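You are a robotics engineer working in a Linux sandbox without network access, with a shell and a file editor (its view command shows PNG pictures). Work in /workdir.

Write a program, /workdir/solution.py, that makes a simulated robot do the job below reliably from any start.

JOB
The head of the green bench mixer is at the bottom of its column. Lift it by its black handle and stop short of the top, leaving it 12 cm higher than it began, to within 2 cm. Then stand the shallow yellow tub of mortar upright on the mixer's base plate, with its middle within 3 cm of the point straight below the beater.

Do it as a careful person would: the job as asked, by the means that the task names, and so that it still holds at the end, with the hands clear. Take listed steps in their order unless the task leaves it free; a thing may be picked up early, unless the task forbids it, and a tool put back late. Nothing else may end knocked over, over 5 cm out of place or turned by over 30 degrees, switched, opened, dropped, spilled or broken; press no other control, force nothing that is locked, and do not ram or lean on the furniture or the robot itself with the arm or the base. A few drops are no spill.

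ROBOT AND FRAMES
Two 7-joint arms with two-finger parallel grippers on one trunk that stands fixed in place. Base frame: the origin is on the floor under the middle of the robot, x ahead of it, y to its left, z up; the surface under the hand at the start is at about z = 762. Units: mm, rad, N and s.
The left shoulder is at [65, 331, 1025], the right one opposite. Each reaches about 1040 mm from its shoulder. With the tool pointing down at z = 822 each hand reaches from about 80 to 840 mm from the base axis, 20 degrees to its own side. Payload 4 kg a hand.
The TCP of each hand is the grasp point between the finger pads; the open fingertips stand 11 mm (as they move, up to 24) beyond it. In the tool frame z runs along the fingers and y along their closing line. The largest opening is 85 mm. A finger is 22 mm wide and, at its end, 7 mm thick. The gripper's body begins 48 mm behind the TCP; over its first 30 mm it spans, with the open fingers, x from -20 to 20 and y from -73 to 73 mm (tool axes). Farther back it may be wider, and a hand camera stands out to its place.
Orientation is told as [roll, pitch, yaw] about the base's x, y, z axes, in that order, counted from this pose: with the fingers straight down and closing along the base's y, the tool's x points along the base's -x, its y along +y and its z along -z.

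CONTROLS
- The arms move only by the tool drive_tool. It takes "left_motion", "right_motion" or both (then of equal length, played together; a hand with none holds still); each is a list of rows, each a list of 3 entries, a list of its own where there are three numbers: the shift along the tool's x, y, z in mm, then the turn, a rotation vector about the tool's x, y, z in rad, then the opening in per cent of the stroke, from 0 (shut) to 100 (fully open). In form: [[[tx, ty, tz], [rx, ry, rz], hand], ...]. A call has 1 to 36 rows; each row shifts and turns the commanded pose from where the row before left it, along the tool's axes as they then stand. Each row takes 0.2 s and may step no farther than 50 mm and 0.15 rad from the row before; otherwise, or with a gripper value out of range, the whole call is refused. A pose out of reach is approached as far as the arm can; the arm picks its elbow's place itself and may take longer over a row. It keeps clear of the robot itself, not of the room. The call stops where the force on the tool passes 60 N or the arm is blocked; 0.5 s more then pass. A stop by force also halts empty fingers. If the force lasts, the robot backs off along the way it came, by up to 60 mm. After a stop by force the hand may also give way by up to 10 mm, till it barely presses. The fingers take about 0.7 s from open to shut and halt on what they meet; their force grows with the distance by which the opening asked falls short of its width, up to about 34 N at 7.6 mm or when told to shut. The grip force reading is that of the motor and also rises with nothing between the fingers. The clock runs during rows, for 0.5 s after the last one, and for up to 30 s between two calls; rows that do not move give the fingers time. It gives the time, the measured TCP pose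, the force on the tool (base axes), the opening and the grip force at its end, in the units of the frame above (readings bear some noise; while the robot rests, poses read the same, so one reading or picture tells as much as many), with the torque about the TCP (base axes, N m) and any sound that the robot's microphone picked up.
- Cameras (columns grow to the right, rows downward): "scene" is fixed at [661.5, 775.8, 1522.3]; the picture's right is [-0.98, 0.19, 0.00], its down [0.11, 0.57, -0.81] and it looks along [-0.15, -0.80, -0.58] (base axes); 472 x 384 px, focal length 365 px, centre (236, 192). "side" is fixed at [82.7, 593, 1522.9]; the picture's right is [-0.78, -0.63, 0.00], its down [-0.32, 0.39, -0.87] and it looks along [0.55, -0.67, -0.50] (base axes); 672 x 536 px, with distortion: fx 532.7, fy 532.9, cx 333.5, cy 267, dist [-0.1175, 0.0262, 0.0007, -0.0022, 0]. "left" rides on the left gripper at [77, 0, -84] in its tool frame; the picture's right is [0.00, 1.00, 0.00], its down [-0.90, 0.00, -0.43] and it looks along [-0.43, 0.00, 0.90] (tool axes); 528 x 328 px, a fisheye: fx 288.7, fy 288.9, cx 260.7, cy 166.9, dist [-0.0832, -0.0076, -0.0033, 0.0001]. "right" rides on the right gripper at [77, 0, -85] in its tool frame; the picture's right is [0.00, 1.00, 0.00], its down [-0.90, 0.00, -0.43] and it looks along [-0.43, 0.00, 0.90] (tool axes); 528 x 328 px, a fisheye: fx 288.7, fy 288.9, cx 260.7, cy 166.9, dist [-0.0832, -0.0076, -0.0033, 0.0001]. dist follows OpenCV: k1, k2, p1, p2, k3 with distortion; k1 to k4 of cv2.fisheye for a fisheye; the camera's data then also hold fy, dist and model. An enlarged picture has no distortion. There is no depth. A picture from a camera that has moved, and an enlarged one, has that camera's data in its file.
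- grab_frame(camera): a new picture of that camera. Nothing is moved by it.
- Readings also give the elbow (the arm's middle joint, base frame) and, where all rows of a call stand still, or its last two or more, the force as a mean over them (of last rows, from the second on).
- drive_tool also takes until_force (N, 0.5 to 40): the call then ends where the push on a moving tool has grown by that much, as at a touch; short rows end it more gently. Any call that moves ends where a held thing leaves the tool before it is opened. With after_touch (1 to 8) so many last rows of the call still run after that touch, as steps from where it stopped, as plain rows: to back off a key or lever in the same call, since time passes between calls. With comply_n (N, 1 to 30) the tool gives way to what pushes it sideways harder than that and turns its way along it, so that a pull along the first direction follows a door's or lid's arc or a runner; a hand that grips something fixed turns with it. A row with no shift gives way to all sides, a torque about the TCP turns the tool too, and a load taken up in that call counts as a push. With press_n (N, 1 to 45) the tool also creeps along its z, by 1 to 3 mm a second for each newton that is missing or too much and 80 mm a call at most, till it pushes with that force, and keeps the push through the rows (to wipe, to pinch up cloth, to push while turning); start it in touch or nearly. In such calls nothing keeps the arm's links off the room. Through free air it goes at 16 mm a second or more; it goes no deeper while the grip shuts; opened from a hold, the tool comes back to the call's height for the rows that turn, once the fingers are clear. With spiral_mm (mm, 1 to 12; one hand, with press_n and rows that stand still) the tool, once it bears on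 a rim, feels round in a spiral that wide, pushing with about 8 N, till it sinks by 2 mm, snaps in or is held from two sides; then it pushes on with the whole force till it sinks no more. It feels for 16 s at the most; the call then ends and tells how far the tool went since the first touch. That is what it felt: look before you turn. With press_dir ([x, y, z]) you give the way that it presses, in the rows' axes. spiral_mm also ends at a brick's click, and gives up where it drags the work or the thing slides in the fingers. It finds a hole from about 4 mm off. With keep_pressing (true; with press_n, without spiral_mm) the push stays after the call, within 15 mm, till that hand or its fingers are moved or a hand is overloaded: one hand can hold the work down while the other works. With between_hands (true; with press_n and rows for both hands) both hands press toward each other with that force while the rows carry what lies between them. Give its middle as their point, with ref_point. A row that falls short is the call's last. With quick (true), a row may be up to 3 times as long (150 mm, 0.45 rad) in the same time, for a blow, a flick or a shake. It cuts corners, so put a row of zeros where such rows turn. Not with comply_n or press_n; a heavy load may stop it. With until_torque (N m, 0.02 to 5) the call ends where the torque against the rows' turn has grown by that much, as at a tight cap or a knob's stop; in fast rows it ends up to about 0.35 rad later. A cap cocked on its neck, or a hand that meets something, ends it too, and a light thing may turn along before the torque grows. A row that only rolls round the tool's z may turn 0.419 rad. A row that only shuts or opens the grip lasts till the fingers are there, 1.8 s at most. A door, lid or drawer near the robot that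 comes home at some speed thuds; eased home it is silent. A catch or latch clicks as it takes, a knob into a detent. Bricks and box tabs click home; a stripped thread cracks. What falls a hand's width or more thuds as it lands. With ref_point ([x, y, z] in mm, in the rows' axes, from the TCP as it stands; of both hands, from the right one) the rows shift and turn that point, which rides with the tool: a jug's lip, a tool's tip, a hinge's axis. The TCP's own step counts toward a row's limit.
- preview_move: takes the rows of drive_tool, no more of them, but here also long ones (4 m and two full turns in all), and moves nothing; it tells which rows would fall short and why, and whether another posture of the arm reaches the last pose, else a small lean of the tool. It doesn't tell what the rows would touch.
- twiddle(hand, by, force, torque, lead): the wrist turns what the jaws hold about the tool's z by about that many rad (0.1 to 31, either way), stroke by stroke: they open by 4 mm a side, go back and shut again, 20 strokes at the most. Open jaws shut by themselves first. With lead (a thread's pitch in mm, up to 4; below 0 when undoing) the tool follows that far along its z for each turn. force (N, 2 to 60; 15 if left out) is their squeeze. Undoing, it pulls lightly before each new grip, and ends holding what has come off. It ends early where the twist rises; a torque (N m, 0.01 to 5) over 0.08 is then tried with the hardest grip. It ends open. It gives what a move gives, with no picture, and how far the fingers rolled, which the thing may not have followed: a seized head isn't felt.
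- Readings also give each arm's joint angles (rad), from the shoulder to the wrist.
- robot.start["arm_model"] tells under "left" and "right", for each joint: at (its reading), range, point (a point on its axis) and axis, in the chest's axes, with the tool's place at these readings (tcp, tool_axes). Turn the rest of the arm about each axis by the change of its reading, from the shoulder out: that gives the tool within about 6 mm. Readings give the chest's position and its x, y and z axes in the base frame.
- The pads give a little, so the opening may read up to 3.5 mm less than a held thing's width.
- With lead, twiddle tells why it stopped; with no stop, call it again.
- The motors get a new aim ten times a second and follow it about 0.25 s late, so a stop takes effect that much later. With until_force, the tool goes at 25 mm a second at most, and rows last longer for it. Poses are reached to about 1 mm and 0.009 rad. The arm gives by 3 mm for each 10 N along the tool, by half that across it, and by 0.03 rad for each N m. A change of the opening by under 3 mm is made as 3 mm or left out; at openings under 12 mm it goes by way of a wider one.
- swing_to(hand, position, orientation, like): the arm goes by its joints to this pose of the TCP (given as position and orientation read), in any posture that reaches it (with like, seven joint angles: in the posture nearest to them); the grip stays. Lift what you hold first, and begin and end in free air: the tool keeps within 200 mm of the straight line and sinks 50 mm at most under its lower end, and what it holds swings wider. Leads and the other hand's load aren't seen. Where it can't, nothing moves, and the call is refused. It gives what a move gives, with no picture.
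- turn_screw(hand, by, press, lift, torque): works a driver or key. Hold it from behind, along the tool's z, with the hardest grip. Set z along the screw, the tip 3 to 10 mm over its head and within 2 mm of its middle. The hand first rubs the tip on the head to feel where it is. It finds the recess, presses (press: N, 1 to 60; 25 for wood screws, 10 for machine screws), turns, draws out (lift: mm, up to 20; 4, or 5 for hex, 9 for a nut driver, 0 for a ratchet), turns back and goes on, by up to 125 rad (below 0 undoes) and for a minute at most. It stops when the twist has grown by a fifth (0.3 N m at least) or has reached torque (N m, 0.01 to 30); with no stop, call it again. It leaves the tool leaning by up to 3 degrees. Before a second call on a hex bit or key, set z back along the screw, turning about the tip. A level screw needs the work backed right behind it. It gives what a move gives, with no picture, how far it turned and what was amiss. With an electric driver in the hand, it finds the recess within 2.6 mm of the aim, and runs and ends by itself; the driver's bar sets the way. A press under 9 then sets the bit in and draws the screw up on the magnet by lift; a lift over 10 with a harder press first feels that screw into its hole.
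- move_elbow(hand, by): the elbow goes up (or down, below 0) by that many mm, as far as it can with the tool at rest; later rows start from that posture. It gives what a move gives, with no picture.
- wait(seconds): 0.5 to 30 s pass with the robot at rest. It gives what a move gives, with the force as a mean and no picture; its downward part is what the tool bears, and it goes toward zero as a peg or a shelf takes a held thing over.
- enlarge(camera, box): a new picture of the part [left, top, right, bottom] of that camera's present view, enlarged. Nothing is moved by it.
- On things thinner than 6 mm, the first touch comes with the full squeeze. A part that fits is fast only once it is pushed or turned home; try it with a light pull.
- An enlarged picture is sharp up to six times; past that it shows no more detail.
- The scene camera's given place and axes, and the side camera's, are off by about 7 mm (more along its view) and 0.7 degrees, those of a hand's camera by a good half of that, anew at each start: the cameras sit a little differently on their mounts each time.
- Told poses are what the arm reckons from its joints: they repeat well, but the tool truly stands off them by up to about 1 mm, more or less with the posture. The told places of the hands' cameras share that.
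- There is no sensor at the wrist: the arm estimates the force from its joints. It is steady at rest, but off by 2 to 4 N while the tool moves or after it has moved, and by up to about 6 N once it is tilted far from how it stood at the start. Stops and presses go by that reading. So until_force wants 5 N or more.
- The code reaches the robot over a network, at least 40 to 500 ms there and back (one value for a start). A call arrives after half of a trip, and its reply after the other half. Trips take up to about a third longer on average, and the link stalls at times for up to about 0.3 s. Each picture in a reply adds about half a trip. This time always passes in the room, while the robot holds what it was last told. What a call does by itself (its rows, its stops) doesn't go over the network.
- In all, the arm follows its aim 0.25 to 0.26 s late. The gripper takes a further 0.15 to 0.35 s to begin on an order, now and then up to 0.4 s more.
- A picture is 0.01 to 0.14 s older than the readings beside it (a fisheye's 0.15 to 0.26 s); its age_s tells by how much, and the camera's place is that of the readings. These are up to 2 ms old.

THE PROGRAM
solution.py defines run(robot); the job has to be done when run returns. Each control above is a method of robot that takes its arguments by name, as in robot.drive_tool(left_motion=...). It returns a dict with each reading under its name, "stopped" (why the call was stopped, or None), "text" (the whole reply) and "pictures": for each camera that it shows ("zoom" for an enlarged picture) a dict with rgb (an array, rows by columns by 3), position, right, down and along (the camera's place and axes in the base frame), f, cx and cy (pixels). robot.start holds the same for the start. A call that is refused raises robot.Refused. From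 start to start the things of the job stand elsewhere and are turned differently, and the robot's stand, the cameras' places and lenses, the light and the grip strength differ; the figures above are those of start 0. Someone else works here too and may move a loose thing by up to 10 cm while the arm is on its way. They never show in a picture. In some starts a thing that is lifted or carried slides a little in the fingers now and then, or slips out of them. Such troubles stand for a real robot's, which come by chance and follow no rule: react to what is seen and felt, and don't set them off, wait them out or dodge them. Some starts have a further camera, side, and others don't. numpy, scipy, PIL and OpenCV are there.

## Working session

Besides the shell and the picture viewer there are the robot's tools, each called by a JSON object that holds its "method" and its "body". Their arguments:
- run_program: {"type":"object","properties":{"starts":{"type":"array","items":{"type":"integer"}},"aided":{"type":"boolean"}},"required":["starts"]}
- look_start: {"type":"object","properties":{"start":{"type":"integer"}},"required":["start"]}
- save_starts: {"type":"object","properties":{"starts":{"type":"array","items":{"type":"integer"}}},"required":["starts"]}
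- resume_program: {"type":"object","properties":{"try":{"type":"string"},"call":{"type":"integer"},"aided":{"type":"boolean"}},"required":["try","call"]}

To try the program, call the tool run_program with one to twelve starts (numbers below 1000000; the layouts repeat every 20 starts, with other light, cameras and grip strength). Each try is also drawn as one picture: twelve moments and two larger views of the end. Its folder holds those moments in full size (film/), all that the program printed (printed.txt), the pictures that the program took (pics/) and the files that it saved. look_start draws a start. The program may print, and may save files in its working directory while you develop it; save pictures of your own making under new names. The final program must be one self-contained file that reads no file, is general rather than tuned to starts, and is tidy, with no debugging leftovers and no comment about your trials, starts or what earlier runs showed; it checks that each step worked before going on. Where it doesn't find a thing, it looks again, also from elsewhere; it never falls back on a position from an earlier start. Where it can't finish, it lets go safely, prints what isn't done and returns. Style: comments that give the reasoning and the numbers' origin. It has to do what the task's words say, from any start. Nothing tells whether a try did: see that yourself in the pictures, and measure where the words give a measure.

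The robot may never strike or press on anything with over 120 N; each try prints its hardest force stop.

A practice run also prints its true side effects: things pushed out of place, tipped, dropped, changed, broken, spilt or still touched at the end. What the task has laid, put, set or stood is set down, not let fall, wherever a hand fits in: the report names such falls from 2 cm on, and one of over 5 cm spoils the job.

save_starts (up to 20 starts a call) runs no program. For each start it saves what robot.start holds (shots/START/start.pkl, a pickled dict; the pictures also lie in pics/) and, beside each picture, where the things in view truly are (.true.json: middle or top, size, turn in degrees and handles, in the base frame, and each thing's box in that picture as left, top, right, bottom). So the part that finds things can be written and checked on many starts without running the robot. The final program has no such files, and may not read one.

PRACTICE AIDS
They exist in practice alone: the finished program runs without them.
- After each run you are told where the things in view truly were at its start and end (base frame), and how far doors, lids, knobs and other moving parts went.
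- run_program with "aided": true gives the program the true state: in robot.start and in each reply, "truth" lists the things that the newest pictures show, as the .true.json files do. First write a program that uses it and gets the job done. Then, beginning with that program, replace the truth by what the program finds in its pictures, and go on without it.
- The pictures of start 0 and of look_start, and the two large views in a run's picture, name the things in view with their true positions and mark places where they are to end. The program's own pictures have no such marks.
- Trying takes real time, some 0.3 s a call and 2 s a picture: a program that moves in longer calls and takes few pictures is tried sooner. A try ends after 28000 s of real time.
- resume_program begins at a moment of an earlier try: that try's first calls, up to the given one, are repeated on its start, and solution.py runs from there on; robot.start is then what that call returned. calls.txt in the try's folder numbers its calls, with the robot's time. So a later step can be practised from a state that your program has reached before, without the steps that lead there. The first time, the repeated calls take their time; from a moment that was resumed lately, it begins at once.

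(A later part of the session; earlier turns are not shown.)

```bash
cd /workdir/runs; cat 007_start8/log.txt | cut -c1-290; echo; cut -c1-250 007_start5/log.txt | sed 's/<w//' ; for s in 2 23; do grep -E "swing|previ" 007_start$s/log.txt | cut -c1-250; done
```

```text
1 drive clear_right_arm t=3.2 p=[301.9,225.1,1265.3] F=[0.4,-1.2,-0.6] gap=85.3 q=[1.1,-0.1,0.6,1.2,0.1,2.0,2.7] 
2 swing swing<find_mixer t=11.0 p=[404.6,224.7,1250.7] F=[1.4,-1.4,-0.7] gap=85.3 q=[-1.2,0.3,-2.1,1.4,0.5,1.6,2.4] 
4 grab_ look<find_mixer HEAD 0.0 TRUE [646.0, 34.0, 797.0] tilt 0
     fit_mixer [777.5 227.2 784. ] tilt 0.0 yaw 0.3
6 drive travel<measure_head<raise_head t=16.3 p=[617.3,227.1,1089.4] F=[-0.5,0.7,-0.9] gap=48.4 q=[-0.2,0.2,-0.6,1.9,1.1,0.4,0.3] 
8 grab_ look<measure_head<raise_head HEAD 0.0 TRUE [646.0, 34.0, 797.0] tilt 0
     fit_mixer None
     fit_head_height None
10 drive travel<measure_head<raise_head t=18.8 p=[586.5,226.1,1115.1] F=[0.2,0.0,-0.5] gap=48.4 q=[-0.3,0.1,-0.7,1.9,0.9,0.4,0.5] 
12 grab_ look<measure_head<raise_head HEAD 0.0 TRUE [646.0, 34.0, 797.0] tilt 0
     fit_mixer None
     fit_head_height None
14 drive travel<measure_head<raise_head t=21.3 p=[556.4,225.7,1141.6] F=[-0.2,0.2,-0.2] gap=48.4 q=[-0.4,-0.0,-0.7,1.9,0.6,0.5,0.8] 
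16 grab_ look<measure_head<raise_head HEAD 0.0 TRUE [646.0, 34.0, 797.0] tilt 0
     fit_mixer None
     fit_head_height None

1 drive clear_right_arm t=3.4 p=[295.3,232.9,1265.0] F=[1.7,0.1,0.0] gap=85.2 q=[1.4,-0.2,0.8,1.2,0.1,2.0,2.6] 
2 swing swing<find_mixer t=12.2 p=[400.2,231.7,1256.0] F=[0.3,-2.1,0.2] gap=85.2 q=[-1.1,0.4,-2.2,1.4,0.7,1.7,2.3] 
4 grab_ look<find_mixer HEAD 0.0 TRUE [714.0, 25.0, 797.0] tilt 0
     fit_mixer [832.5 206.5 784. ] tilt 0.0 yaw 0.0
6 drive travel<measure_head<raise_head t=17.8 p=[672.4,206.5,1090.0] F=[-1.8,-2.5,0.6] gap=48.4 q=[-0.0,0.3,-0.5,1.7,1.0,0.5,0.4] 
8 grab_ look<measure_head<raise_head HEAD 0.0 TRUE [714.0, 25.0, 797.0] tilt 0
     fit_mixer [835. 206. 784.] tilt 0.0 yaw 0.5
     fit_head_height 5.0
10 drive travel<raise_head t=21.1 p=[707.5,205.0,1061.5] F=[-1.6,-1.4,-0.4] gap=48.4 q=[0.0,0.4,-0.4,1.7,1.2,0.4,0.3] 
11 drive ease<raise_head t=23.8 p=[740.0,205.3,1034.4] F=[-1.4,-1.6,-0.6] gap=48.4 q=[0.0,0.5,-0.3,1.6,1.2,0.4,0.3] 
12 drive set_jaws<raise_head t=25.6 p=[742.0,205.5,1038.3] F=[4.8,-1.6,2.3] gap=15.6 q=[0.0,0.5,-0.3,1.6,1.2,0.4,0.3] 
13 drive ease<raise_head t=31.2 p=[741.7,205.5,1144.6] F=[3.8,-2.8,-9.9] gap=15.6 q=[-0.1,0.4,-0.6,1.4,0.9,0.7,0.7] 
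14 drive set_jaws<let_go<raise_head t=33.4 p=[741.7,205.5,1144.7] F=[-2.0,-1.4,-0.1] gap=48.0 q=[-0.1,0.4,-0.6,1.4,0.9,0.7,0.7] 
15 drive ease<let_go<raise_head t=37.8 p=[674.8,204.8,1209.1] F=[-1.8,-2.0,-1.2] gap=48.0 q=[-0.2,0.3,-0.7,1.4,0.7,0.8,0.8] 
17 drive travel<measure_head<raise_head t=39.1 p=[675.0,204.4,1195.4] F=[-1.6,-2.1,-0.2] gap=48.0 q=[-0.2,0.3,-0.6,1.5,0.7,0.7,0.8] 
19 grab_ look<measure_head<raise_head HEAD 106.0 TRUE [714.0, 25.0, 797.0] tilt 0
     fit_head_height 114.0
21 drive travel<raise_head t=42.3 p=[708.2,204.9,1169.8] F=[-2.1,-1.7,-0.3] gap=48.0 q=[-0.1,0.4,-0.6,1.4,0.8,0.7,0.7] 
22 drive ease<raise_head t=44.9 p=[739.8,204.9,1142.9] F=[-1.2,-2.1,0.4] gap=48.0 q=[-0.1,0.4,-0.6,1.4,0.9,0.6,0.7] 
23 drive set_jaws<raise_head t=46.7 p=[741.2,205.2,1145.4] F=[3.0,-2.0,2.0] gap=15.6 q=[-0.1,0.4,-0.6,1.4,0.9,0.6,0.7] 
24 drive ease<raise_head t=48.1 p=[741.2,205.3,1149.3] F=[-0.4,-2.7,-10.0] gap=15.6 q=[-0.1,0.4,-0.6,1.4,0.8,0.7,0.7] 
25 drive set_jaws<let_go<raise_head t=50.7 p=[741.1,205.3,1150.7] F=[-0.8,-2.2,0.5] gap=48.0 q=[-0.1,0.4,-0.6,1.4,0.8,0.7,0.7] 
26 drive ease<let_go<raise_head t=55.1 p=[675.1,205.0,1208.8] F=[-0.5,-2.5,0.1] gap=48.0 q=[-0.2,0.3,-0.6,1.4,0.7,0.8,0.8] 
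28 drive travel<measure_head<raise_head t=56.5 p=[675.4,204.1,1201.9] F=[-0.3,-1.5,0.1] gap=48.0 q=[-0.1,0.3,-0.6,1.5,0.7,0.7,0.8] 
30 grab_ look<measure_head<raise_head HEAD 111.3 TRUE [714.0, 25.0, 797.0] tilt 0
     fit_head_height 119.0
32 drive travel<find_tub t=61.9 p=[605.8,24.3,1046.7] F=[-0.7,-1.3,-0.4] gap=34.0 q=[0.6,0.4,-0.2,1.6,0.9,0.8,-1.3] 
34 grab_ look<find_tub HEAD 111.3 TRUE [714.0, 25.0, 797.0] tilt 0
     fit_tub [712.8  24.8 843.6] tilt 0.9 yaw -0.0
     fit_tub [715.4  24.2 832. ] tilt 0.0 yaw 0.0
     fit_mixer None
37 drive travel<grip_tub t=66.4 p=[648.2,86.5,894.6] F=[-0.6,-0.9,0.5] gap=34.4 q=[0.5,0.6,-0.1,1.6,0.8,0.5,-1.5] 
39 grab_ look<grip_tub HEAD 111.3 TRUE [714.0, 25.0, 797.0] tilt 0
     fit_tub [714.1  28.  840.5] tilt 0.3 yaw 0.0
     fit_tub [718.3  25.1 832. ] tilt 0.0 yaw 0.0
40 drive ease<grip_tub t=70.5 p=[667.5,87.6,868.7] F=[-0.7,-1.4,0.1] gap=34.0 q=[0.5,0.7,-0.1,1.6,0.8,0.5,-1.6] 
41 drive ease<grip_tub t=73.7 p=[696.0,88.8,821.4] F=[-0.9,-2.1,-0.3] gap=34.0 q=[0.5,0.8,-0.0,1.5,0.8,0.4,-1.6] 
43 grab_ look<grip_tub HEAD 111.3 TRUE [714.0, 25.0, 797.0] tilt 0
     fit_tub [714.7  27.8 838.2] tilt 0.3 yaw 110.0
44 drive set_jaws<grip_tub t=77.2 p=[696.4,88.1,822.7] F=[-1.8,-2.1,1.5] gap=8.4 q=[0.5,0.8,-0.0,1.5,0.8,0.4,-1.6] 
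46 grab_ look<carry_tub HEAD 111.3 TRUE [721.0, 27.0, 797.0] tilt 0
     fit_tub [718.1  31.2 841.1] tilt 1.6 yaw 110.0
47 drive ease<carry_tub t=81.2 p=[696.7,88.5,857.0] F=[-0.1,-1.8,-5.1] gap=7.6 q=[0.4,0.8,-0.1,1.5,0.7,0.5,-1.5] 
49 grab_ look<carry_tub HEAD 111.3 TRUE [719.0, 28.0, 827.0] tilt 3
     fit_tub [720.8  29.7 868.2] tilt 2.5 yaw 110.1
50 drive ease<carry_tub t=86.4 p=[713.1,147.4,861.3] F=[-0.9,-3.3,-4.4] gap=7.6 q=[0.3,0.8,-0.1,1.6,0.7,0.4,-1.4] 
52 grab_ look<carry_tub HEAD 111.3 TRUE [739.0, 86.0, 834.0] tilt 1
     fit_tub [739.   89.6 874.5] tilt 0.8 yaw 112.7
53 drive ease<carry_tub t=91.3 p=[731.2,204.2,862.0] F=[0.4,-1.1,-5.8] gap=7.6 q=[0.1,0.8,-0.2,1.5,0.7,0.4,-1.4] 
55 grab_ look<carry_tub HEAD 111.3 TRUE [760.0, 145.0, 835.0] tilt 2
     fit_tub [760.7 148.4 875.8] tilt 0.6 yaw 115.7
56 drive ease<carry_tub t=96.2 p=[748.3,260.4,861.7] F=[-1.0,-2.6,-5.7] gap=7.6 q=[0.0,0.8,-0.2,1.5,0.7,0.4,-1.3] 
58 grab_ look<carry_tub HEAD 111.3 TRUE [780.0, 203.0, 834.0] tilt 1
     fit_tub [780.4 206.2 875.7] tilt 0.2 yaw 118.3
59 drive ease<carry_tub t=101.2 p=[798.3,261.2,861.7] F=[-0.3,-2.0,-6.0] gap=6.4 q=[0.0,0.9,-0.3,1.3,0.7,0.5,-1.2] 
61 grab_ look<carry_tub HEAD 111.3 TRUE [831.0, 204.0, 830.0] tilt 2
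     fit_tub [830.3 206.9 873.2] tilt 2.2 yaw 118.3
62 drive ease<carry_tub t=105.5 p=[799.5,261.2,848.3] F=[-1.2,-1.9,0.4] gap=6.4 q=[0.0,0.9,-0.2,1.3,0.7,0.4,-1.2] 
63 drive set_jaws<let_go<carry_tub t=107.6 p=[799.1,261.3,848.0] F=[-0.8,-2.0,-0.9] gap=34.0 q=[0.0,0.9,-0.2,1.3,0.7,0.4,-1.2] 
64 drive ease<let_go<carry_tub t=112.0 p=[752.2,260.3,915.8] F=[-1.8,-0.6,-0.6] gap=34.0 q=[-0.0,0.7,-0.3,1.5,0.6,0.5,-1.2] 
66 drive travel<find_tub t=115.0 p=[640.0,204.6,1082.8] F=[-1.9,-0.5,-1.4] gap=34.0 q=[0.8,0.2,0.5,2.0,2.0,0.2,-2.3] 
68 grab_ look<find_tub HEAD 111.3 TRUE [833.0, 203.0, 819.0] tilt 0
     fit_tub [827.  204.  865.3] tilt 1.3 yaw -0.0
     fit_tub [833.5 202.5 854. ] tilt 0.0 yaw 0.0
     fit_mixer [836.5 207.8 784. ] tilt 0.0 yaw 0.5
70 drive travel<inspect t=120.2 p=[608.8,230.4,1192.6] F=[-2.2,-1.9,-0.3] gap=85.2 q=[0.8,-0.0,0.6,1.9,0.5,0.3,-0.5] 
72 grab_ look<inspect HEAD 111.3 TRUE [833.0, 203.0, 819.0] tilt 0
     fit_mixer [840.5 213.2 784. ] tilt 0.0 yaw -0.1
     fit_head_height 121.0
     fit_tub [828.8 205.1 865.8] tilt 1.3 yaw -0.0
     fit_tub [837.2 205.5 854. ] tilt 0.0 yaw 0.0
2 swing swing<find_mixer t=12.0 p=[399.3,232.9,1254.1] F=[-0.1,-0.1,-0.8] gap=85.1 q=[-1.3,0.3,-2.2,1.4,0.6,1.6,2.4] 
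1 swing swing<find_mixer t=8.0 p=[379.3,245.7,1245.3] F=[0.7,-2.4,-0.3] gap=85.1 q=[-1.2,0.4,-2.2,1.4,0.6,1.7,2.4] 
```

```bash
cd /workdir && cat dev/part1.py
```

```text
"""Raise the bench mixer's head by 12 cm, then stand the mortar tub under the beater.

The left arm does both steps. The mixer and the tub are found by fitting their shapes to the
colour edges in the pictures. Lengths are in mm, angles in rad unless given in degrees.
"""
import itertools
from typing import NamedTuple

import cv2
import numpy as np
from scipy.ndimage import gaussian_filter1d
from scipy.optimize import least_squares
from scipy.spatial.transform import Rotation

UP = np.array([0.0, 0.0, 1.0])

# From the task and the robot's description.
BENCH_Z = 762.0
LIFT, LIFT_TOLERANCE = 120.0, 20.0
PLACE_TOLERANCE = 30.0
STROKE = 85.0
FINGERS_DOWN = np.diag([-1.0, 1.0, -1.0])
CAMERA_IN_TOOL = np.array([77.0, 0.0, -84.0])
CAMERA_TILT = np.arctan2(0.43, 0.90)

# The mixer's shape, measured in rectified pictures. Its frame has the origin on the base plate
# straight below the beater, x toward the column and z up.
PLATE_HEIGHT, PLATE_FRONT, PLATE_BACK, PLATE_HALF_WIDTH = 22.0, -130.0, 200.0, 115.0
HANDLE = np.array([-95.0, 0.0, 251.0])  # middle of the cross bar, head at the bottom
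HANDLE_RADIUS, HANDLE_HALF_WIDTH = 8.0, 39.0
HEAD_TRAVEL = 170.0
# Boxes around its parts, as (lowest corner, highest corner).
STAND_BOXES = np.array([
    [[PLATE_FRONT, -PLATE_HALF_WIDTH, -PLATE_HEIGHT], [PLATE_BACK, PLATE_HALF_WIDTH, 0]],
    [[43, 65, 0], [57, 79, 26]],  # left peg
    [[43, -79, 0], [57, -65, 26]],  # right peg
    [[88, -114, 0], [190, -44, 130]],  # switch box with the switch
    [[125, -40, 0], [200, 70, 530]],  # column and gas strut
])
HEAD_BOXES = np.array([
    [[-4, -52, 12], [4, 52, 75]],  # beater
    [[-12, -12, 75], [12, 12, 226]],  # shaft
    [[-103, -47, 243], [-48, 47, 259]],  # handle
    [[-48, -47, 224], [130, 47, 280]],  # gear housing
    [[-12, -52, 280], [92, 52, 390]],  # motor
])

# The tub's shape, measured likewise. Its frame has the origin in the middle of the rim.
TUB_HEIGHT, RIM_OUTER, RIM_INNER, FOOT_RADIUS = 70.0, 71.5, 65.5, 56.0
MORTAR_DEPTH, MORTAR_RADIUS = 41.0, 59.5
TUB_TAPER = np.radians(11)


class GiveUp(Exception):
    """A step can't be finished; the message says why."""


# ---------------------------------------------------------------- geometry

class Pose(NamedTuple):
    """A place, and axes as the columns of a matrix, in the base frame."""
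    place: np.ndarray
    axes: np.ndarray

    def at(self, local):
        return self.place + np.asarray(local, float) @ self.axes.T

    def local(self, points):
        return (points - self.place) @ self.axes

    def shifted(self, shift):
        return Pose(self.place + shift, self.axes)

    def backed(self, distance):
        return self.shifted(-distance * self.axes[:, 2])

    def carried(self, old, new):
        """This pose once a body that it is fixed to has gone from pose old to pose new."""
        return Pose(new.at(old.local(self.place)), new.axes @ old.axes.T @ self.axes)


def length(vectors):
    return np.linalg.norm(vectors, axis=-1)


def unit(vectors):
    return vectors / length(vectors)[..., None]


def turn(rotation_vector):
    return Rotation.from_rotvec(rotation_vector).as_matrix()


def turn_between(a, b):
    """The rotation vector from pose a to pose b, in a's axes."""
    return Rotation.from_matrix(a.axes.T @ b.axes).as_rotvec()


def tilt_of(pose):
    return np.arccos(np.clip(pose.axes[2, 2], -1, 1))


def axes_from(z, rough_x):
    x = unit(rough_x - (rough_x @ z) * z)
    return np.column_stack([x, np.cross(z, x), z])


def circle(count):
    angles = np.arange(count) * 2 * np.pi / count
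    return np.column_stack([np.cos(angles), np.sin(angles), np.zeros(count)])


def steps_along(poses, step, step_turn=0.14):
    """Poses at most a step apart on the straight legs through poses, both ends included."""
    steps = [poses[0]]
    for a, b in zip(poses, poses[1:]):
        shift, rotation = b.place - a.place, turn_between(a, b)
        count = int(np.ceil(max(length(shift) / step, length(rotation) / step_turn, 1)))
        steps += [Pose(a.place + shift * i / count, a.axes @ turn(rotation * i / count))
                  for i in range(1, count + 1)]
    return steps


# ---------------------------------------------------------------- seeing

def ramp(values, low, high):
    return np.clip((values - low) / (high - low), 0, 1)


class Picture:
    """A picture as maps, from 0 to 1, of the mixer's green and the tub's yellow."""

    def __init__(self, data):
        self.data = data
        self.eye = np.asarray(data["position"], float)
        self.axes = np.column_stack([data["right"], data["down"], data["along"]])
        red, green, blue = cv2.split(cv2.GaussianBlur(np.float32(data["rgb"]), (0, 0), 0.8))
        # Ratios don't depend on the brightness; the 20 keeps the grain of dark pixels down.
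        # Green over red is 0.16 on the mixer and -0.07 on grey things in this warm light;
        # green over blue is 0.3 or more on the tub and 0.1 on grey things and on the mixer.
        over_red = (green - red) / (green + red + 20)
        over_blue = (green - blue) / (green + blue + 20)
        self.green = ramp(over_red, -0.02, 0.14) * ramp(over_blue, -0.02, 0.03)
        self.yellow = ramp(over_blue, 0.13, 0.31) * ramp(-over_red, -0.06, 0.0)
        # Blur shifts a ratio's edge toward the darker side, but not that of a difference.
        self.yellow_light = green - 1.25 * blue

    def pixels(self, points):
        data = self.data
        x, y, z = np.moveaxis((points - self.eye) @ self.axes, -1, 0)
        off_axis = np.hypot(x, y) + 1e-9
        angle = np.arctan2(off_axis, z)
        # The angles are capped outside the field of view, before the lens models fold back.
        if data.get("model") == "fisheye":
            radius, terms = np.minimum(angle, 1.4), data["dist"]
        else:
            radius, terms = np.tan(np.minimum(angle, 1.0)), data.get("dist", ())[:2]
        radius = radius * (1 + sum(k * radius ** (2 * i + 2) for i, k in enumerate(terms)))
        return (data["cx"] + data["f"] * radius * x / off_axis,
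                data["cy"] + data.get("fy", data["f"]) * radius * y / off_axis)

    def sample(self, colour, points):
        """The colour map at points (candidates x probes x 3); NaN outside the picture."""
        columns, rows = self.pixels(points)
        return cv2.remap(colour, np.float32(columns), np.float32(rows), cv2.INTER_LINEAR,
                         borderValue=np.nan)

    def share(self, colour, points):
        return np.nan_to_num(self.sample(colour, points)).mean(axis=1)

    def contrast(self, colour, inside, outside):
        """Per candidate, how much more colour there is inside than outside; 1 is perfect."""
        return np.nan_to_num(self.sample(colour, inside) - self.sample(colour, outside)).mean(1)


def best_on_grid(score, *ranges):
    """The best of all combinations of the ranges' values, and its score."""
    grid = np.array(list(itertools.product(*ranges)), float)
    scores = np.concatenate([score(grid[i:i + 2000]) for i in range(0, len(grid), 2000)])
    return grid[scores.argmax()], scores.max()


def climb(score, start, steps):
    """The score's local maximum near start, found with ever smaller steps, and its value."""
    best, value = np.array(start, float), -np.inf
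    for scale in (1, 0.5, 0.25, 0.125):
        for _ in range(15):
            around = [x + scale * step * np.array([0, -1, 1]) for x, step in zip(best, steps)]
            candidate, reached = best_on_grid(score, *around)
            if reached <= value:
                break
            best, value = candidate, reached
    return best, value


def mixer_pose(x, y, yaw):
    return Pose(np.array([x, y, BENCH_Z + PLATE_HEIGHT]), turn(yaw * UP))


def mixer_score(pictures, band, head_weight=0.0):
    """Scores rows of (x, y, yaw) by the green within band of the plate's front and side edges."""
    edge = [(PLATE_FRONT, y, 0, -1, 0, 0) for y in np.linspace(-100, 100, 16)]
    edge += [(x, side * PLATE_HALF_WIDTH, 0, 0, side, 0)
             for side in (-1, 1) for x in np.linspace(-115, 70, 12)]
    edge = np.array(edge, float)
    head = np.array([[-20, 0, 275], [40, 0, 310], [40, 0, 360], [160, 0, 350]], float)

    def score(rows):
        to_base = turn(rows[:, 2:] * UP).transpose(0, 2, 1)
        origin = np.insert(rows[:, :2], 2, BENCH_Z + PLATE_HEIGHT, axis=1)[:, None]
        top, outward = origin + edge[:, :3] @ to_base, edge[:, 3:] @ to_base
        total = 0
        for picture in pictures:
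            # Where a side of the plate faces the camera, its lower edge is the outline.
            facing = ((picture.eye - top) * outward).sum(-1, keepdims=True) > 0
            line = top - UP * np.where(facing, PLATE_HEIGHT - 4, 2)
            total += picture.contrast(picture.green, line - band * outward, line + band * outward)
            total += head_weight * picture.share(picture.green, origin + head @ to_base)
        return total / len(pictures)
    return score


def fit_mixer(pictures, rough):
    """The mixer's pose near a rough one, or None if under 40 % of the outline shows."""
    found = [*rough.place[:2], np.arctan2(rough.axes[1, 0], rough.axes[0, 0])]
    for band in (20, 10, 4):
        found, quality = climb(mixer_score(pictures, band), found, np.array([1, 1, 0.006]) * band)
    return mixer_pose(*found) if quality > 0.4 else None


def search_mixer(pictures):
    """The likeliest pose of a mixer within the arm's reach whose handle faces the robot."""
    found, _ = best_on_grid(mixer_score(pictures, 25, head_weight=0.5), range(400, 1101, 25),
                            range(-500, 801, 25), np.radians(range(-60, 61, 15)))
    return mixer_pose(*found)


def fit_head_height(picture, mixer):
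    """How far the handle is above its lowest place, or None if it doesn't show. It is sought
    as a U of black tube with green beside it."""
    tube = [(0, y, 0, 0, 1, 0) for y in np.linspace(-28, 28, 14)]  # places and directions
    tube += [(x, side * HANDLE_HALF_WIDTH, 0, 1, 0, 0)
             for side in (-1, 1) for x in np.linspace(12, 40, 7)]
    tube = np.array(tube, float)

    def score(shifts):
        middle = mixer.at(HANDLE + tube[:, :3] + shifts[:, None])
        across = unit(np.cross(middle - picture.eye, tube[:, 3:] @ mixer.axes.T))
        middle, across = np.hstack([middle, middle]), np.hstack([across, -across])
        return picture.contrast(picture.green, middle + (HANDLE_RADIUS + 2.5) * across,
                                middle + (HANDLE_RADIUS - 2.5) * across)

    # The 8 mm of sideways play take up the error of the camera's mount.
    shift, quality = best_on_grid(score, [0], range(-8, 9, 2), np.arange(-20, HEAD_TRAVEL + 20))
    return shift[2] if quality > 0.2 else None


def over_plate(mixer, points, margin=0.0):
    """Whether points lie over the base plate, at least margin inside its edges."""
    local = mixer.local(points)
    return ((local[..., 0] > PLATE_FRONT + margin)
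            & (abs(local[..., 1]) < PLATE_HALF_WIDTH - margin))


def rim_when_standing(mixer, points):
    """Points moved to the height of the rim of a tub standing there, on the bench or plate."""
    height = BENCH_Z + TUB_HEIGHT + PLATE_HEIGHT * over_plate(mixer, points)
    return points + np.multiply.outer(height - points[..., 2], UP)


def tub_edges(eye, middle, axes, count):
    """Where the tub's yellow ends as seen from eye, at count places around it: for the upper
    and for the lower edge, the radius, the depth under the rim, and +1 if the yellow lies
    outward of the edge or -1 if inward."""
    outward = circle(count) @ axes.T
    wall_normal = outward * np.cos(TUB_TAPER) - axes[:, 2] * np.sin(TUB_TAPER)
    outer = ((eye - middle - RIM_INNER * outward) * wall_normal).sum(-1, keepdims=True) > 0
    # The outer wall shows from the rim's inner edge down to the foot; the inner wall shows
    # from the rim's outer edge down to the mortar.
    side = np.where(outer, 1.0, -1.0)
    return [(np.where(outer, RIM_INNER, RIM_OUTER), 0 * side, side),
            (np.where(outer, FOOT_RADIUS, MORTAR_RADIUS),
             np.where(outer, TUB_HEIGHT, MORTAR_DEPTH), -side)]


def search_tub(picture, mixer):
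    """The rough pose of the tub anywhere within the arm's reach, or None."""
    ring, band = circle(20), 7

    def score(places):
        middle = rim_when_standing(mixer, places)[:, None]
        total = 0
        edges = tub_edges(picture.eye, middle, np.eye(3), len(ring))
        for weight, (radius, depth, side) in zip((0.7, 0.3), edges):
            edge, across = middle + radius * ring - depth * UP, band * side * ring
            total += weight * picture.contrast(picture.yellow, edge + across, edge - across)
        # Mortar is grey: a yellow middle means some vessel with yellow contents.
        return total * (1 - picture.share(picture.yellow, middle + 15 * ring[::4] - 20 * UP))

    place, quality = best_on_grid(score, range(200, 1051, band), range(-500, 701, band), [0])
    return Pose(rim_when_standing(mixer, place), np.eye(3)) if quality > 0.25 else None


def trace_tub(picture, tub, reach, count):
    """Seeks the tub's edges within reach of where its pose puts them. Gives the sight lines to
    the edge points found, with the radius and the depth of the circle that each lies on."""
    outward = np.tile(circle(count) @ tub.axes.T, (2, 1))
    radius, depth, side = np.concatenate(tub_edges(picture.eye, *tub, count), axis=1)
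    edge, across = tub.place + radius * outward - depth * tub.axes[:, 2], side * outward
    offsets = np.arange(-reach, reach, 0.25)
    profiles = picture.sample(picture.yellow_light,
                              edge[:, None] + offsets[:, None] * across[:, None])
    slopes = np.nan_to_num(gaussian_filter1d(profiles, 3, order=1, mode="nearest"))
    edge = edge + offsets[slopes.argmax(axis=1), None] * across
    sharp = picture.contrast(picture.yellow, (edge + 3 * across)[:, None],
                             (edge - 4 * across)[:, None]) > 0.35
    return edge[sharp] - picture.eye, radius[sharp, 0], depth[sharp, 0]


def fit_tub(picture, rough, standing=False):
    """The tub's pose near a rough one, or None; standing keeps the rough height and tilt."""
    count = 72

    def changed(change):
        change = np.pad(change, (0, 6 - len(change)))
        return Pose(rough.place + change[:3], turn(change[3:] / RIM_OUTER) @ rough.axes)

    def misses(change, sights, radius, depth):
        tub = changed(change)
        eye, sights = tub.local(picture.eye), sights @ tub.axes
        hits = eye - sights * ((eye[2] + depth) / sights[:, 2])[:, None]
        return length(hits[:, :2]) - radius

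    change = np.zeros(2 if standing else 5)
    for reach in (20, 14, 8, 5):
        traced = trace_tub(picture, changed(change), reach, count)
        if len(traced[0]) < 20:
            return None
        fit = least_squares(misses, change, args=traced, loss="cauchy", f_scale=reach / 8)
        change = fit.x
    # The fingers and the beater may hide much, so a third of both edges is enough.
    return changed(change) if np.sum(abs(fit.fun) < 2.5) > 2 * count / 3 else None
```

```bash
cd /workdir && cat dev/part2.py; cat dev/harness.py
```

```text
# ---------------------------------------------------------------- planning

# Spheres (x, y, z, radius in the tool frame) that enclose the hand, measured in pictures.
HAND_SPHERES = np.array([
    [0, 16, 8, 13], [0, -16, 8, 13], [0, 25, -25, 19], [0, -25, -25, 19],  # fingers
    [0, 45, -55, 22], [0, -45, -55, 22], [0, 0, -85, 38], [-50, 0, -105, 20],  # gripper
    [83, 0, -96, 19], [58, 28, -158, 22], [58, -28, -158, 22],  # cameras
    [0, 0, -125, 42], [0, 0, -170, 42], [0, 0, -215, 42], [0, 0, -260, 44], [0, 0, -310, 55],
])
WANTED_CLEARANCE = 25.0  # about three times the error of the mixer's measured place

# The tub is too wide for the jaws, so they take its wall, leaning along the rim to keep the
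# wrist in front of the raised head. Lean and depth leave the fingertips 6 mm above the mortar.
RIM_LEAN, RIM_DEPTH = np.radians(30), 9.0
# Under the beater the grip is at the tub's front left, and the tub stops 5 mm short: that keeps
# the hand's camera and knuckles about 2 cm from the beater.
PLACING_SIDE, PLACING_X = np.radians(118), -5.0
# The tub travels with its foot this far over the plate: clear of the 5 mm bolt heads, yet low.
CARRY_HEIGHT = 14.0
LINE_UP_X = -55.0  # it comes in from here, ahead of the beater and the pegs


def clearance(mixer, head_height, path):
    """The least distance between the hand and the mixer along a path of tool poses."""
    boxes = np.concatenate([STAND_BOXES, HEAD_BOXES + head_height * UP])
    centres = np.array([pose.at(HAND_SPHERES[:, :3]) for pose in steps_along(path, 15, 0.08)])
    centres = mixer.local(centres)[:, :, None]
    distances = length(centres - np.clip(centres, boxes[:, 0], boxes[:, 1]))
    return (distances - HAND_SPHERES[:, 3:]).min()


def viewing_pose(eye, target, camera_side):
    """The tool pose that puts the hand's camera at eye, looking at target."""
    view = axes_from(unit(target - eye), camera_side)
    axes = view @ turn([0, CAMERA_TILT, 0])
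    return Pose(eye - axes @ CAMERA_IN_TOOL, axes)


def handle_grip(mixer, head_height):
    """Jaws across the bar, sloping 40 degrees: the lower finger gets under the bar, and the
    wrist stays far enough from the shoulder to be reached."""
    slope = np.radians(40)
    axes = axes_from(np.array([np.cos(slope), 0, -np.sin(slope)]), np.array([0.0, -1, 0]))
    return Pose(mixer.at(HANDLE + head_height * UP), mixer.axes @ axes)


def rim_grip(tub):
    """The tool pose with the pads flat on the tub's wall, on the side of the tub's x axis."""
    up_wall = np.array([np.sin(TUB_TAPER), 0, np.cos(TUB_TAPER)])
    along_rim = np.array([0.0, 1, 0])
    axes = axes_from(-up_wall * np.cos(RIM_LEAN) - along_rim * np.sin(RIM_LEAN), -along_rim)
    rim = np.array([(RIM_INNER + RIM_OUTER) / 2, 0, 0])
    return Pose(tub.at(rim - RIM_DEPTH * up_wall), tub.axes @ axes)


def carrying_route(mixer, tub):
    """The tub's poses from just above where it stands to just above its goal."""
    height = TUB_HEIGHT + CARRY_HEIGHT
    level, final = axes_from(UP, tub.axes[:, 0]), mixer.axes @ turn(PLACING_SIDE * UP)
    x, y, _ = mixer.local(tub.place)
    route = [Pose(mixer.at([x, y, height]), level)]
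    if abs(y) > 20:
        if x > LINE_UP_X + 10:
            route.append(Pose(mixer.at([LINE_UP_X, y, height]), level))
        route.append(Pose(mixer.at([LINE_UP_X, 0, height]), final))
    return route + [Pose(mixer.at([PLACING_X, 0, height]), final)]


# ---------------------------------------------------------------- moving

class Arm:
    """One arm, driven by poses in the base frame."""

    def __init__(self, robot, side):
        self.robot, self.side, self.reading = robot, side, robot.start
        # Rows add to the commanded pose, which differs from the measured one under load.
        self.aim = self.pose
        self.opening = STROKE

    @property
    def pose(self):
        rotation = Rotation.from_euler("xyz", self.reading[f"{self.side}_orientation"])
        return Pose(np.array(self.reading[f"{self.side}_position"], float),
                    rotation.as_matrix() @ FINGERS_DOWN)

    @property
    def gap(self):
        return self.reading[f"{self.side}_finger_gap"]

    def motion(self, poses):
        rows = [[a.local(b.place).tolist(), turn_between(a, b).tolist(),
                 100 * self.opening / STROKE] for a, b in zip(poses, poses[1:])]
        return {f"{self.side}_motion": rows}

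    def reaches(self, path):
        reply = self.robot.preview_move(**self.motion([self.aim, *path]))
        return "fall short" not in reply["text"]

    def move(self, *path, step=35.0, **options):
        """Drives through the poses, step mm a row. Tells whether it got to the end."""
        poses = steps_along([self.aim, *path], step, min(0.14, step / 200))
        for first in range(0, len(poses) - 1, 36):
            self.reading = self.robot.drive_tool(**self.motion(poses[first:first + 37]), **options)
            if self.reading["stopped"] or "out of reach" in self.reading["text"]:
                self.aim = self.pose
                return False
        self.aim = poses[-1]
        return True

    def ease(self, target, force=12.0, step=5.0):
        """Moves slowly, and stops where the push has grown by force."""
        return self.move(target, step=step, until_force=force)

    def swing(self, target, like):
        angles = Rotation.from_matrix(target.axes @ FINGERS_DOWN).as_euler("xyz")
        try:
            self.reading = self.robot.swing_to(hand=self.side, position=target.place.tolist(),
                                               orientation=angles.tolist(), like=like)
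        except self.robot.Refused:
            return False
        self.aim = self.pose if self.reading["stopped"] else target
        return not self.reading["stopped"]

    def set_jaws(self, opening):
        self.opening = opening
        self.move(self.aim, self.aim)

    def look(self):
        # The picture is up to 0.26 s older than the camera's pose, so come to rest first.
        self.reading = self.robot.wait(seconds=0.5)
        return take_picture(self.robot, self.side)


def take_picture(robot, camera):
    return Picture(robot.grab_frame(camera=camera)["pictures"][camera])


# ---------------------------------------------------------------- the job

# A posture with the elbow out to the left: away from the other arm, and with the wrist bent
# throughout the job, so that it never has to pass through its straight, singular position.
ELBOW_OUT = [-1.3, 0.5, -1.7, 1.4, 0.5, 1.5, 2.3]
LEFT_SHOULDER = np.array([65.0, 331.0, 1025.0])
HANDLE_OPENING, RIM_OPENING = 48.0, 34.0  # about 15 mm to spare on either side
STANDOFF = 85.0  # the hand looks once more from this far before a grip
ATTEMPTS = 8


class Job:
    def __init__(self, robot):
        self.robot = robot
        self.arm = Arm(robot, "left")
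        self.mixer = None
        self.plate_views = []
        self.head_height = 0.0
        self.tub_guess = None
        self.engaged = False  # the fingers are around the handle or the tub's wall
        self.bearing_tub = False
        self.head_done = self.tub_done = False

    def do(self):
        self.clear_right_arm()
        self.find_mixer()
        for _ in range(3):
            if not self.head_done:
                self.raise_head()
            if not self.tub_done:
                self.place_tub()
            self.inspect()
            if self.head_done and self.tub_done:
                return
        raise GiveUp("the last look doesn't confirm the result")

    def clear_right_arm(self):
        """Takes the idle hand level to the front of its own shoulder."""
        idle = Arm(self.robot, "right")
        excess = idle.pose.place[1] + LEFT_SHOULDER[1]
        if excess > 30:
            idle.move(idle.pose.shifted([0, -excess, 0]))

    def travel(self, target):
        """Moves through free air, by way of the space before the mixer if straight is too close."""
        def drawn_back(pose):
            # From here the hand can turn any way 140 mm before the handle, over the bench's things.
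            x, y, z = self.mixer.local(pose.place)
            return Pose(self.mixer.at([min(x, -240), y, max(z, 220)]), pose.axes)

        def room(path):
            return clearance(self.mixer, self.head_height, path)

        here = self.arm.aim
        enough = min(WANTED_CLEARANCE, room([here]), room([target])) - 5
        for path in ([target], [drawn_back(here), target], [drawn_back(target), target],
                     [drawn_back(here), drawn_back(target), target]):
            if room([here, *path]) >= enough and self.arm.reaches(path):
                return self.arm.move(*path)
        return False

    def let_go(self, opening):
        """Opens the jaws and draws the fingers straight back."""
        if self.arm.opening != opening:
            self.arm.set_jaws(opening)
        away = self.arm.aim.backed(STANDOFF)
        if not (self.arm.ease(away) or self.arm.ease(away)):
            raise GiveUp("the hand can't draw back")
        self.engaged = False

    def find_mixer(self):
        """Looks where the first pictures suggest the mixer, and failing that all around."""
        pictures = self.robot.start["pictures"]
        eye = self.arm.pose.place + 35 * UP
        targets = [search_mixer([Picture(pictures["scene"]), Picture(pictures["left"])]).place]
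        targets += [eye + turn(bearing * UP) @ [500, 0, -500] for bearing in (0, -0.6, 0.6)]
        for target in targets:
            pose = viewing_pose(eye, target + 60 * UP, -UP)
            if not self.arm.swing(pose, ELBOW_OUT):
                self.arm.move(pose)
            picture = self.arm.look()
            self.mixer = fit_mixer([picture], search_mixer([picture]))
            if self.mixer:
                self.plate_views.append(picture)
                self.tub_guess = search_tub(picture, self.mixer)
                return
        raise GiveUp("the mixer wasn't found")

    def refine_mixer(self, picture):
        """The error of the camera's mount averages out over views with the hand turned."""
        refined = fit_mixer(self.plate_views + [picture], self.mixer)
        if refined:
            self.plate_views.append(picture)
            self.mixer = refined

    # Step one: the head.

    def measure_head(self):
        """Sees the head's height from just before the handle, or else from farther back."""
        for distance in (STANDOFF, STANDOFF + 40, STANDOFF + 80):
            self.travel(handle_grip(self.mixer, self.head_height).backed(distance))
            picture = self.arm.look()
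            if len(self.plate_views) == 1:
                self.refine_mixer(picture)
            height = fit_head_height(picture, self.mixer)
            if height is not None:
                return height
        raise GiveUp("the mixer's handle wasn't found")

    def raise_head(self):
        arm = self.arm
        arm.opening = HANDLE_OPENING
        seen = self.measure_head()
        # A small difference from the known height is the camera's error. It is the same in
        # the later views, which are taken from the same place relative to the handle.
        error = seen - self.head_height if abs(seen - self.head_height) < 12 else 0.0
        for _ in range(ATTEMPTS):
            self.head_height = seen - error
            if abs(self.head_height - LIFT) < LIFT_TOLERANCE / 2.5:
                self.head_done = True
                return
            grip = handle_grip(self.mixer, self.head_height)
            if not self.travel(grip.backed(STANDOFF / 2)):
                raise GiveUp("the mixer's handle can't be reached")
            self.engaged = True
            if arm.ease(grip):
                arm.set_jaws(0)
                if abs(arm.gap - 2 * HANDLE_RADIUS) < 7:
                    before = arm.pose.place[2]
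                    # The gas strut leaves about 10 N to lift; three times that is a jam.
                    arm.ease(arm.aim.shifted((LIFT - self.head_height) * UP), force=30)
                    self.head_height += arm.pose.place[2] - before
            self.let_go(HANDLE_OPENING)
            seen = self.measure_head()
        raise GiveUp("the head doesn't come to the asked height")

    # Step two: the tub.

    def tub_whereabouts(self):
        """Places to look at: the last known one, what other cameras see, then all around."""
        if self.tub_guess:
            yield self.tub_guess.place
        for camera in ("scene", "side", "right"):
            if camera in self.robot.start["pictures"]:
                tub = search_tub(take_picture(self.robot, camera), self.mixer)
                if tub:
                    yield tub.place
        for x, y in ((-100, -200), (-100, 0), (-300, 0), (-300, -250), (-100, 200)):
            yield self.mixer.at([x, y, TUB_HEIGHT])

    def see_tub(self, picture):
        """The pose of the tub where it rests, or None."""
        rough = search_tub(picture, self.mixer)
        tub = rough and fit_tub(picture, rough)
        if tub:
            # Unless it is plainly propped on something, the known height is the better one.
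            standing = Pose(rim_when_standing(self.mixer, tub.place), np.eye(3))
            if tilt_of(tub) < np.radians(4) and length(standing.place - tub.place) < 14:
                tub = fit_tub(picture, standing, standing=True) or standing
            self.tub_guess = tub
        return tub

    def find_tub(self):
        for place in self.tub_whereabouts():
            # From 330 mm above, the view is wide enough for a tub that was moved by 10 cm.
            x, y, z = self.mixer.local(place)
            eye = self.mixer.at([min(x - 80, -230), y, z + 330])
            self.travel(viewing_pose(eye, place, UP))
            picture = self.arm.look()
            tub = self.see_tub(picture)
            if tub:
                if len(self.plate_views) == 2:
                    self.refine_mixer(picture)
                return tub
        raise GiveUp("the tub wasn't found")

    def choose_side(self, tub, blocked):
        """Turns the tub's frame to the side to grip: in reach, clear of the mixer, unlike the
        sides found blocked, and otherwise with the hand leaning toward its own shoulder."""
        options = []
        for side in np.radians(range(0, 360, 10)):
            turned = Pose(tub.place, axes_from(tub.axes[:, 2], turn(side * UP)[:, 0]))
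            grip = rim_grip(turned)
            path = [grip.backed(STANDOFF), grip, *map(rim_grip, carrying_route(self.mixer, turned))]
            leaning = unit(grip.axes[:2, 2]) @ unit((grip.place - LEFT_SHOULDER)[:2])
            merit = (min(clearance(self.mixer, self.head_height, path), WANTED_CLEARANCE)
                     + 20 * leaning - 20 * sum(turned.axes[:, 0] @ b > 0.95 for b in blocked))
            options.append((merit, turned, path))
        for _, turned, path in sorted(options, key=lambda option: -option[0]):
            if clearance(self.mixer, self.head_height, path) > 0 and self.arm.reaches(path):
                return turned
        raise GiveUp("no grip on the tub is free and in reach")

    def grip_tub(self, tub, blocked):
        """Takes the tub by its wall. Gives its pose, or None if it has to be sought again."""
        arm = self.arm
        tub = self.choose_side(tub, blocked)
        side = tub.axes[:, 0]
        if not self.travel(rim_grip(tub).backed(STANDOFF)):
            blocked.append(side)
            return None
        # Someone may move the tub at any time: look before going down and before shutting.
        seen = self.see_tub(arm.look())
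        if not seen or length(seen.place - tub.place) > 20:
            return None
        tub = Pose(seen.place, axes_from(seen.axes[:, 2], side))
        self.engaged = True
        arrived = arm.ease(rim_grip(tub).backed(55)) and arm.ease(rim_grip(tub))
        seen = fit_tub(arm.look(), tub)
        if seen and length(seen.place - tub.place) < 12:
            if arrived:
                arm.set_jaws(0)
                if self.pinches_wall():
                    return tub
            else:
                blocked.append(side)
        self.let_go(RIM_OPENING)
        return None

    def pinches_wall(self):
        """The rim reads about 7 mm between the pads, empty jaws close to 0."""
        return 1.5 < self.arm.gap < 16

    def can_stand(self, tub):
        """Whether the tub, lowered from here, would rest flat and not on the plate's edge."""
        return (over_plate(self.mixer, tub.place, FOOT_RADIUS - 10)
                or not over_plate(self.mixer, tub.place, -FOOT_RADIUS))

    def carry_tub(self, tub):
        """Carries the gripped tub toward its goal, and sets it down there, or sooner if it has
        slid. Its pose in the fingers is seen anew after each short leg, to keep it level."""
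        arm = self.arm
        # The tub still rests at a known height, which shows the camera's error in height.
        seen = fit_tub(arm.look(), tub) or tub
        correction = (tub.place[2] - seen.place[2]) * UP
        tub, hand = seen.shifted(correction), arm.pose
        self.bearing_tub = True
        for stop in steps_along(carrying_route(self.mixer, tub), 75, 0.5):
            arrived = arm.ease(hand.carried(tub, stop), force=15)
            picture = arm.look()
            tub, hand = tub.carried(hand, arm.pose), arm.pose
            seen = fit_tub(picture, tub.shifted(-correction))
            if seen:
                tub = seen.shifted(correction)
            if not (arrived and self.pinches_wall()):
                break
            # A sound hold sags by some 5 degrees; the pads reach 33 mm down the wall.
            firm = rim_grip(tub)
            slid = (length(firm.place - hand.place) > 15
                    or length(turn_between(firm, hand)) > np.radians(14))
            if (slid or not seen) and self.can_stand(tub):
                break
        self.tub_guess = tub
        if self.pinches_wall():
            # Aiming 3 mm low lets the support take the weight before the jaws open.
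            rest = Pose(rim_when_standing(self.mixer, tub.place) - 3 * UP,
                        axes_from(UP, tub.axes[:, 0]))
            arm.ease(hand.carried(tub, rest), step=2)
        self.bearing_tub = False
        self.let_go(RIM_OPENING)

    def stands_at_goal(self, tub, mixer, tolerance):
        off = mixer.local(tub.place) - TUB_HEIGHT * UP
        return length(off[:2]) < tolerance and abs(off[2]) < 14 and tilt_of(tub) < np.radians(4)

    def place_tub(self):
        self.arm.opening = RIM_OPENING
        blocked = []
        for _ in range(ATTEMPTS):
            tub = self.find_tub()
            if self.stands_at_goal(tub, self.mixer, PLACE_TOLERANCE * 0.6):
                self.tub_done = True
                return
            tub = self.grip_tub(tub, blocked)
            if tub:
                self.carry_tub(tub)
        raise GiveUp("the tub couldn't be brought under the beater")

    # The end.

    def inspect(self):
        """Stands clear and measures the head and the tub against the plate in one picture."""
        self.arm.opening = STROKE
        for y in (30, -40, 90):
            eye, target = self.mixer.at([[-260, y, 520], [-30, 0, 170]])
            self.travel(viewing_pose(eye, target, UP))
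            picture = self.arm.look()
            mixer = fit_mixer([picture], self.mixer) or self.mixer
            height, tub = fit_head_height(picture, mixer), self.see_tub(picture)
            if height is not None and tub:
                print(f"Seen: the head {height:.0f} mm up, the tub "
                      f"{length(mixer.local(tub.place)[:2]):.0f} mm from below the beater.")
                self.head_height = height
                self.head_done = abs(height - LIFT) < LIFT_TOLERANCE * 0.75
                self.tub_done = self.stands_at_goal(tub, mixer, PLACE_TOLERANCE * 0.75)
                return
        self.head_done, self.tub_done = height is not None, False

    def stop_safely(self):
        """Lowers a held tub until it rests, and lets go of whatever is held."""
        try:
            if self.bearing_tub:
                self.arm.ease(self.arm.aim.shifted(-(PLATE_HEIGHT + CARRY_HEIGHT + 5) * UP), step=2)
            if self.engaged:
                self.let_go(RIM_OPENING)
        except (GiveUp, self.robot.Refused) as reason:
            print(f"The hand is not clear: {reason}")


def run(robot):
    job = Job(robot)
    try:
        job.do()
        print("Done: the head is raised and the tub stands under the beater.")
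    except (GiveUp, robot.Refused) as reason:
        job.stop_safely()
        steps = {"raising the head": job.head_done, "placing the tub": job.tub_done}
        print(f"Not done: {' and '.join(s for s, done in steps.items() if not done)} ({reason}).")


import pickle as _pk, sys as _sys
_run=run
class _Proxy:
    def __init__(s,r): s.r=r; s.start=r.start; s.Refused=r.Refused; s.f=open('log.txt','w'); s.n=0
    def __getattr__(s,name):
        def call(**k):
            st=[]; f=_sys._getframe(1)
            while f and f.f_code.co_name!='do': st.append(f.f_code.co_name); f=f.f_back
            who='<'.join(x for x in st[:5] if x not in('move','take_picture','place_tub','w'))
            if name in _HOOK: _HOOK[name](s,who,k)
            r=getattr(s.r,name)(**k); s.n+=1; o=f'{s.n} {name[:5]} {who}'
            if name in('drive_tool','swing_to'):
                o+=f" t={r['clock']} p={r['left_position']} F={r['left_force']} gap={r['left_finger_gap']} q={np.round(r['left_joint angles'],1).tolist()}".replace(', ',',')
            o+=' '+'|'.join(l for l in r['text'].split('\n') if not l.startswith(('left_','right_','chest','clock','left joints','right joints','taken','every row','truth')))[:300]
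            if name=='grab_frame':
                p=dict(r['pictures'][k['camera']]); p['truth']=r.get('truth'); p['who']=who; _pk.dump(p,open(f'p{s.n:03d}.pkl','wb'))
                o+=' '.join(f"TRUE {t['centre']} tilt {t['tilt']}" if 'tilt' in t else f"HEAD {t['now']}" for t in (r.get('truth') or []) if t['name'] in('mortar tub','mixer head'))
            if name!='wait' and not(name=='preview_move' and 'every row' in r['text']): s.log(o)
            return r
        return call
    def log(s,o): s.f.write(o+'\n'); s.f.flush()
_HOOK={}
def run(robot):
    P=_Proxy(robot); g=globals()
    def wrap(n):
        f=g[n]
        def w(*a,**k):
            r=f(*a,**k); P.log(f'     {n} '+(f'{r.place.round(1)} tilt {np.degrees(tilt_of(r)):.1f} yaw {np.degrees(np.arctan2(r.axes[1,0],r.axes[0,0])):.1f}' if isinstance(r,Pose) else str(r))); return r
        g[n]=w
    for n in('fit_mixer','fit_tub','fit_head_height'): wrap(n)
    _run(P)
```

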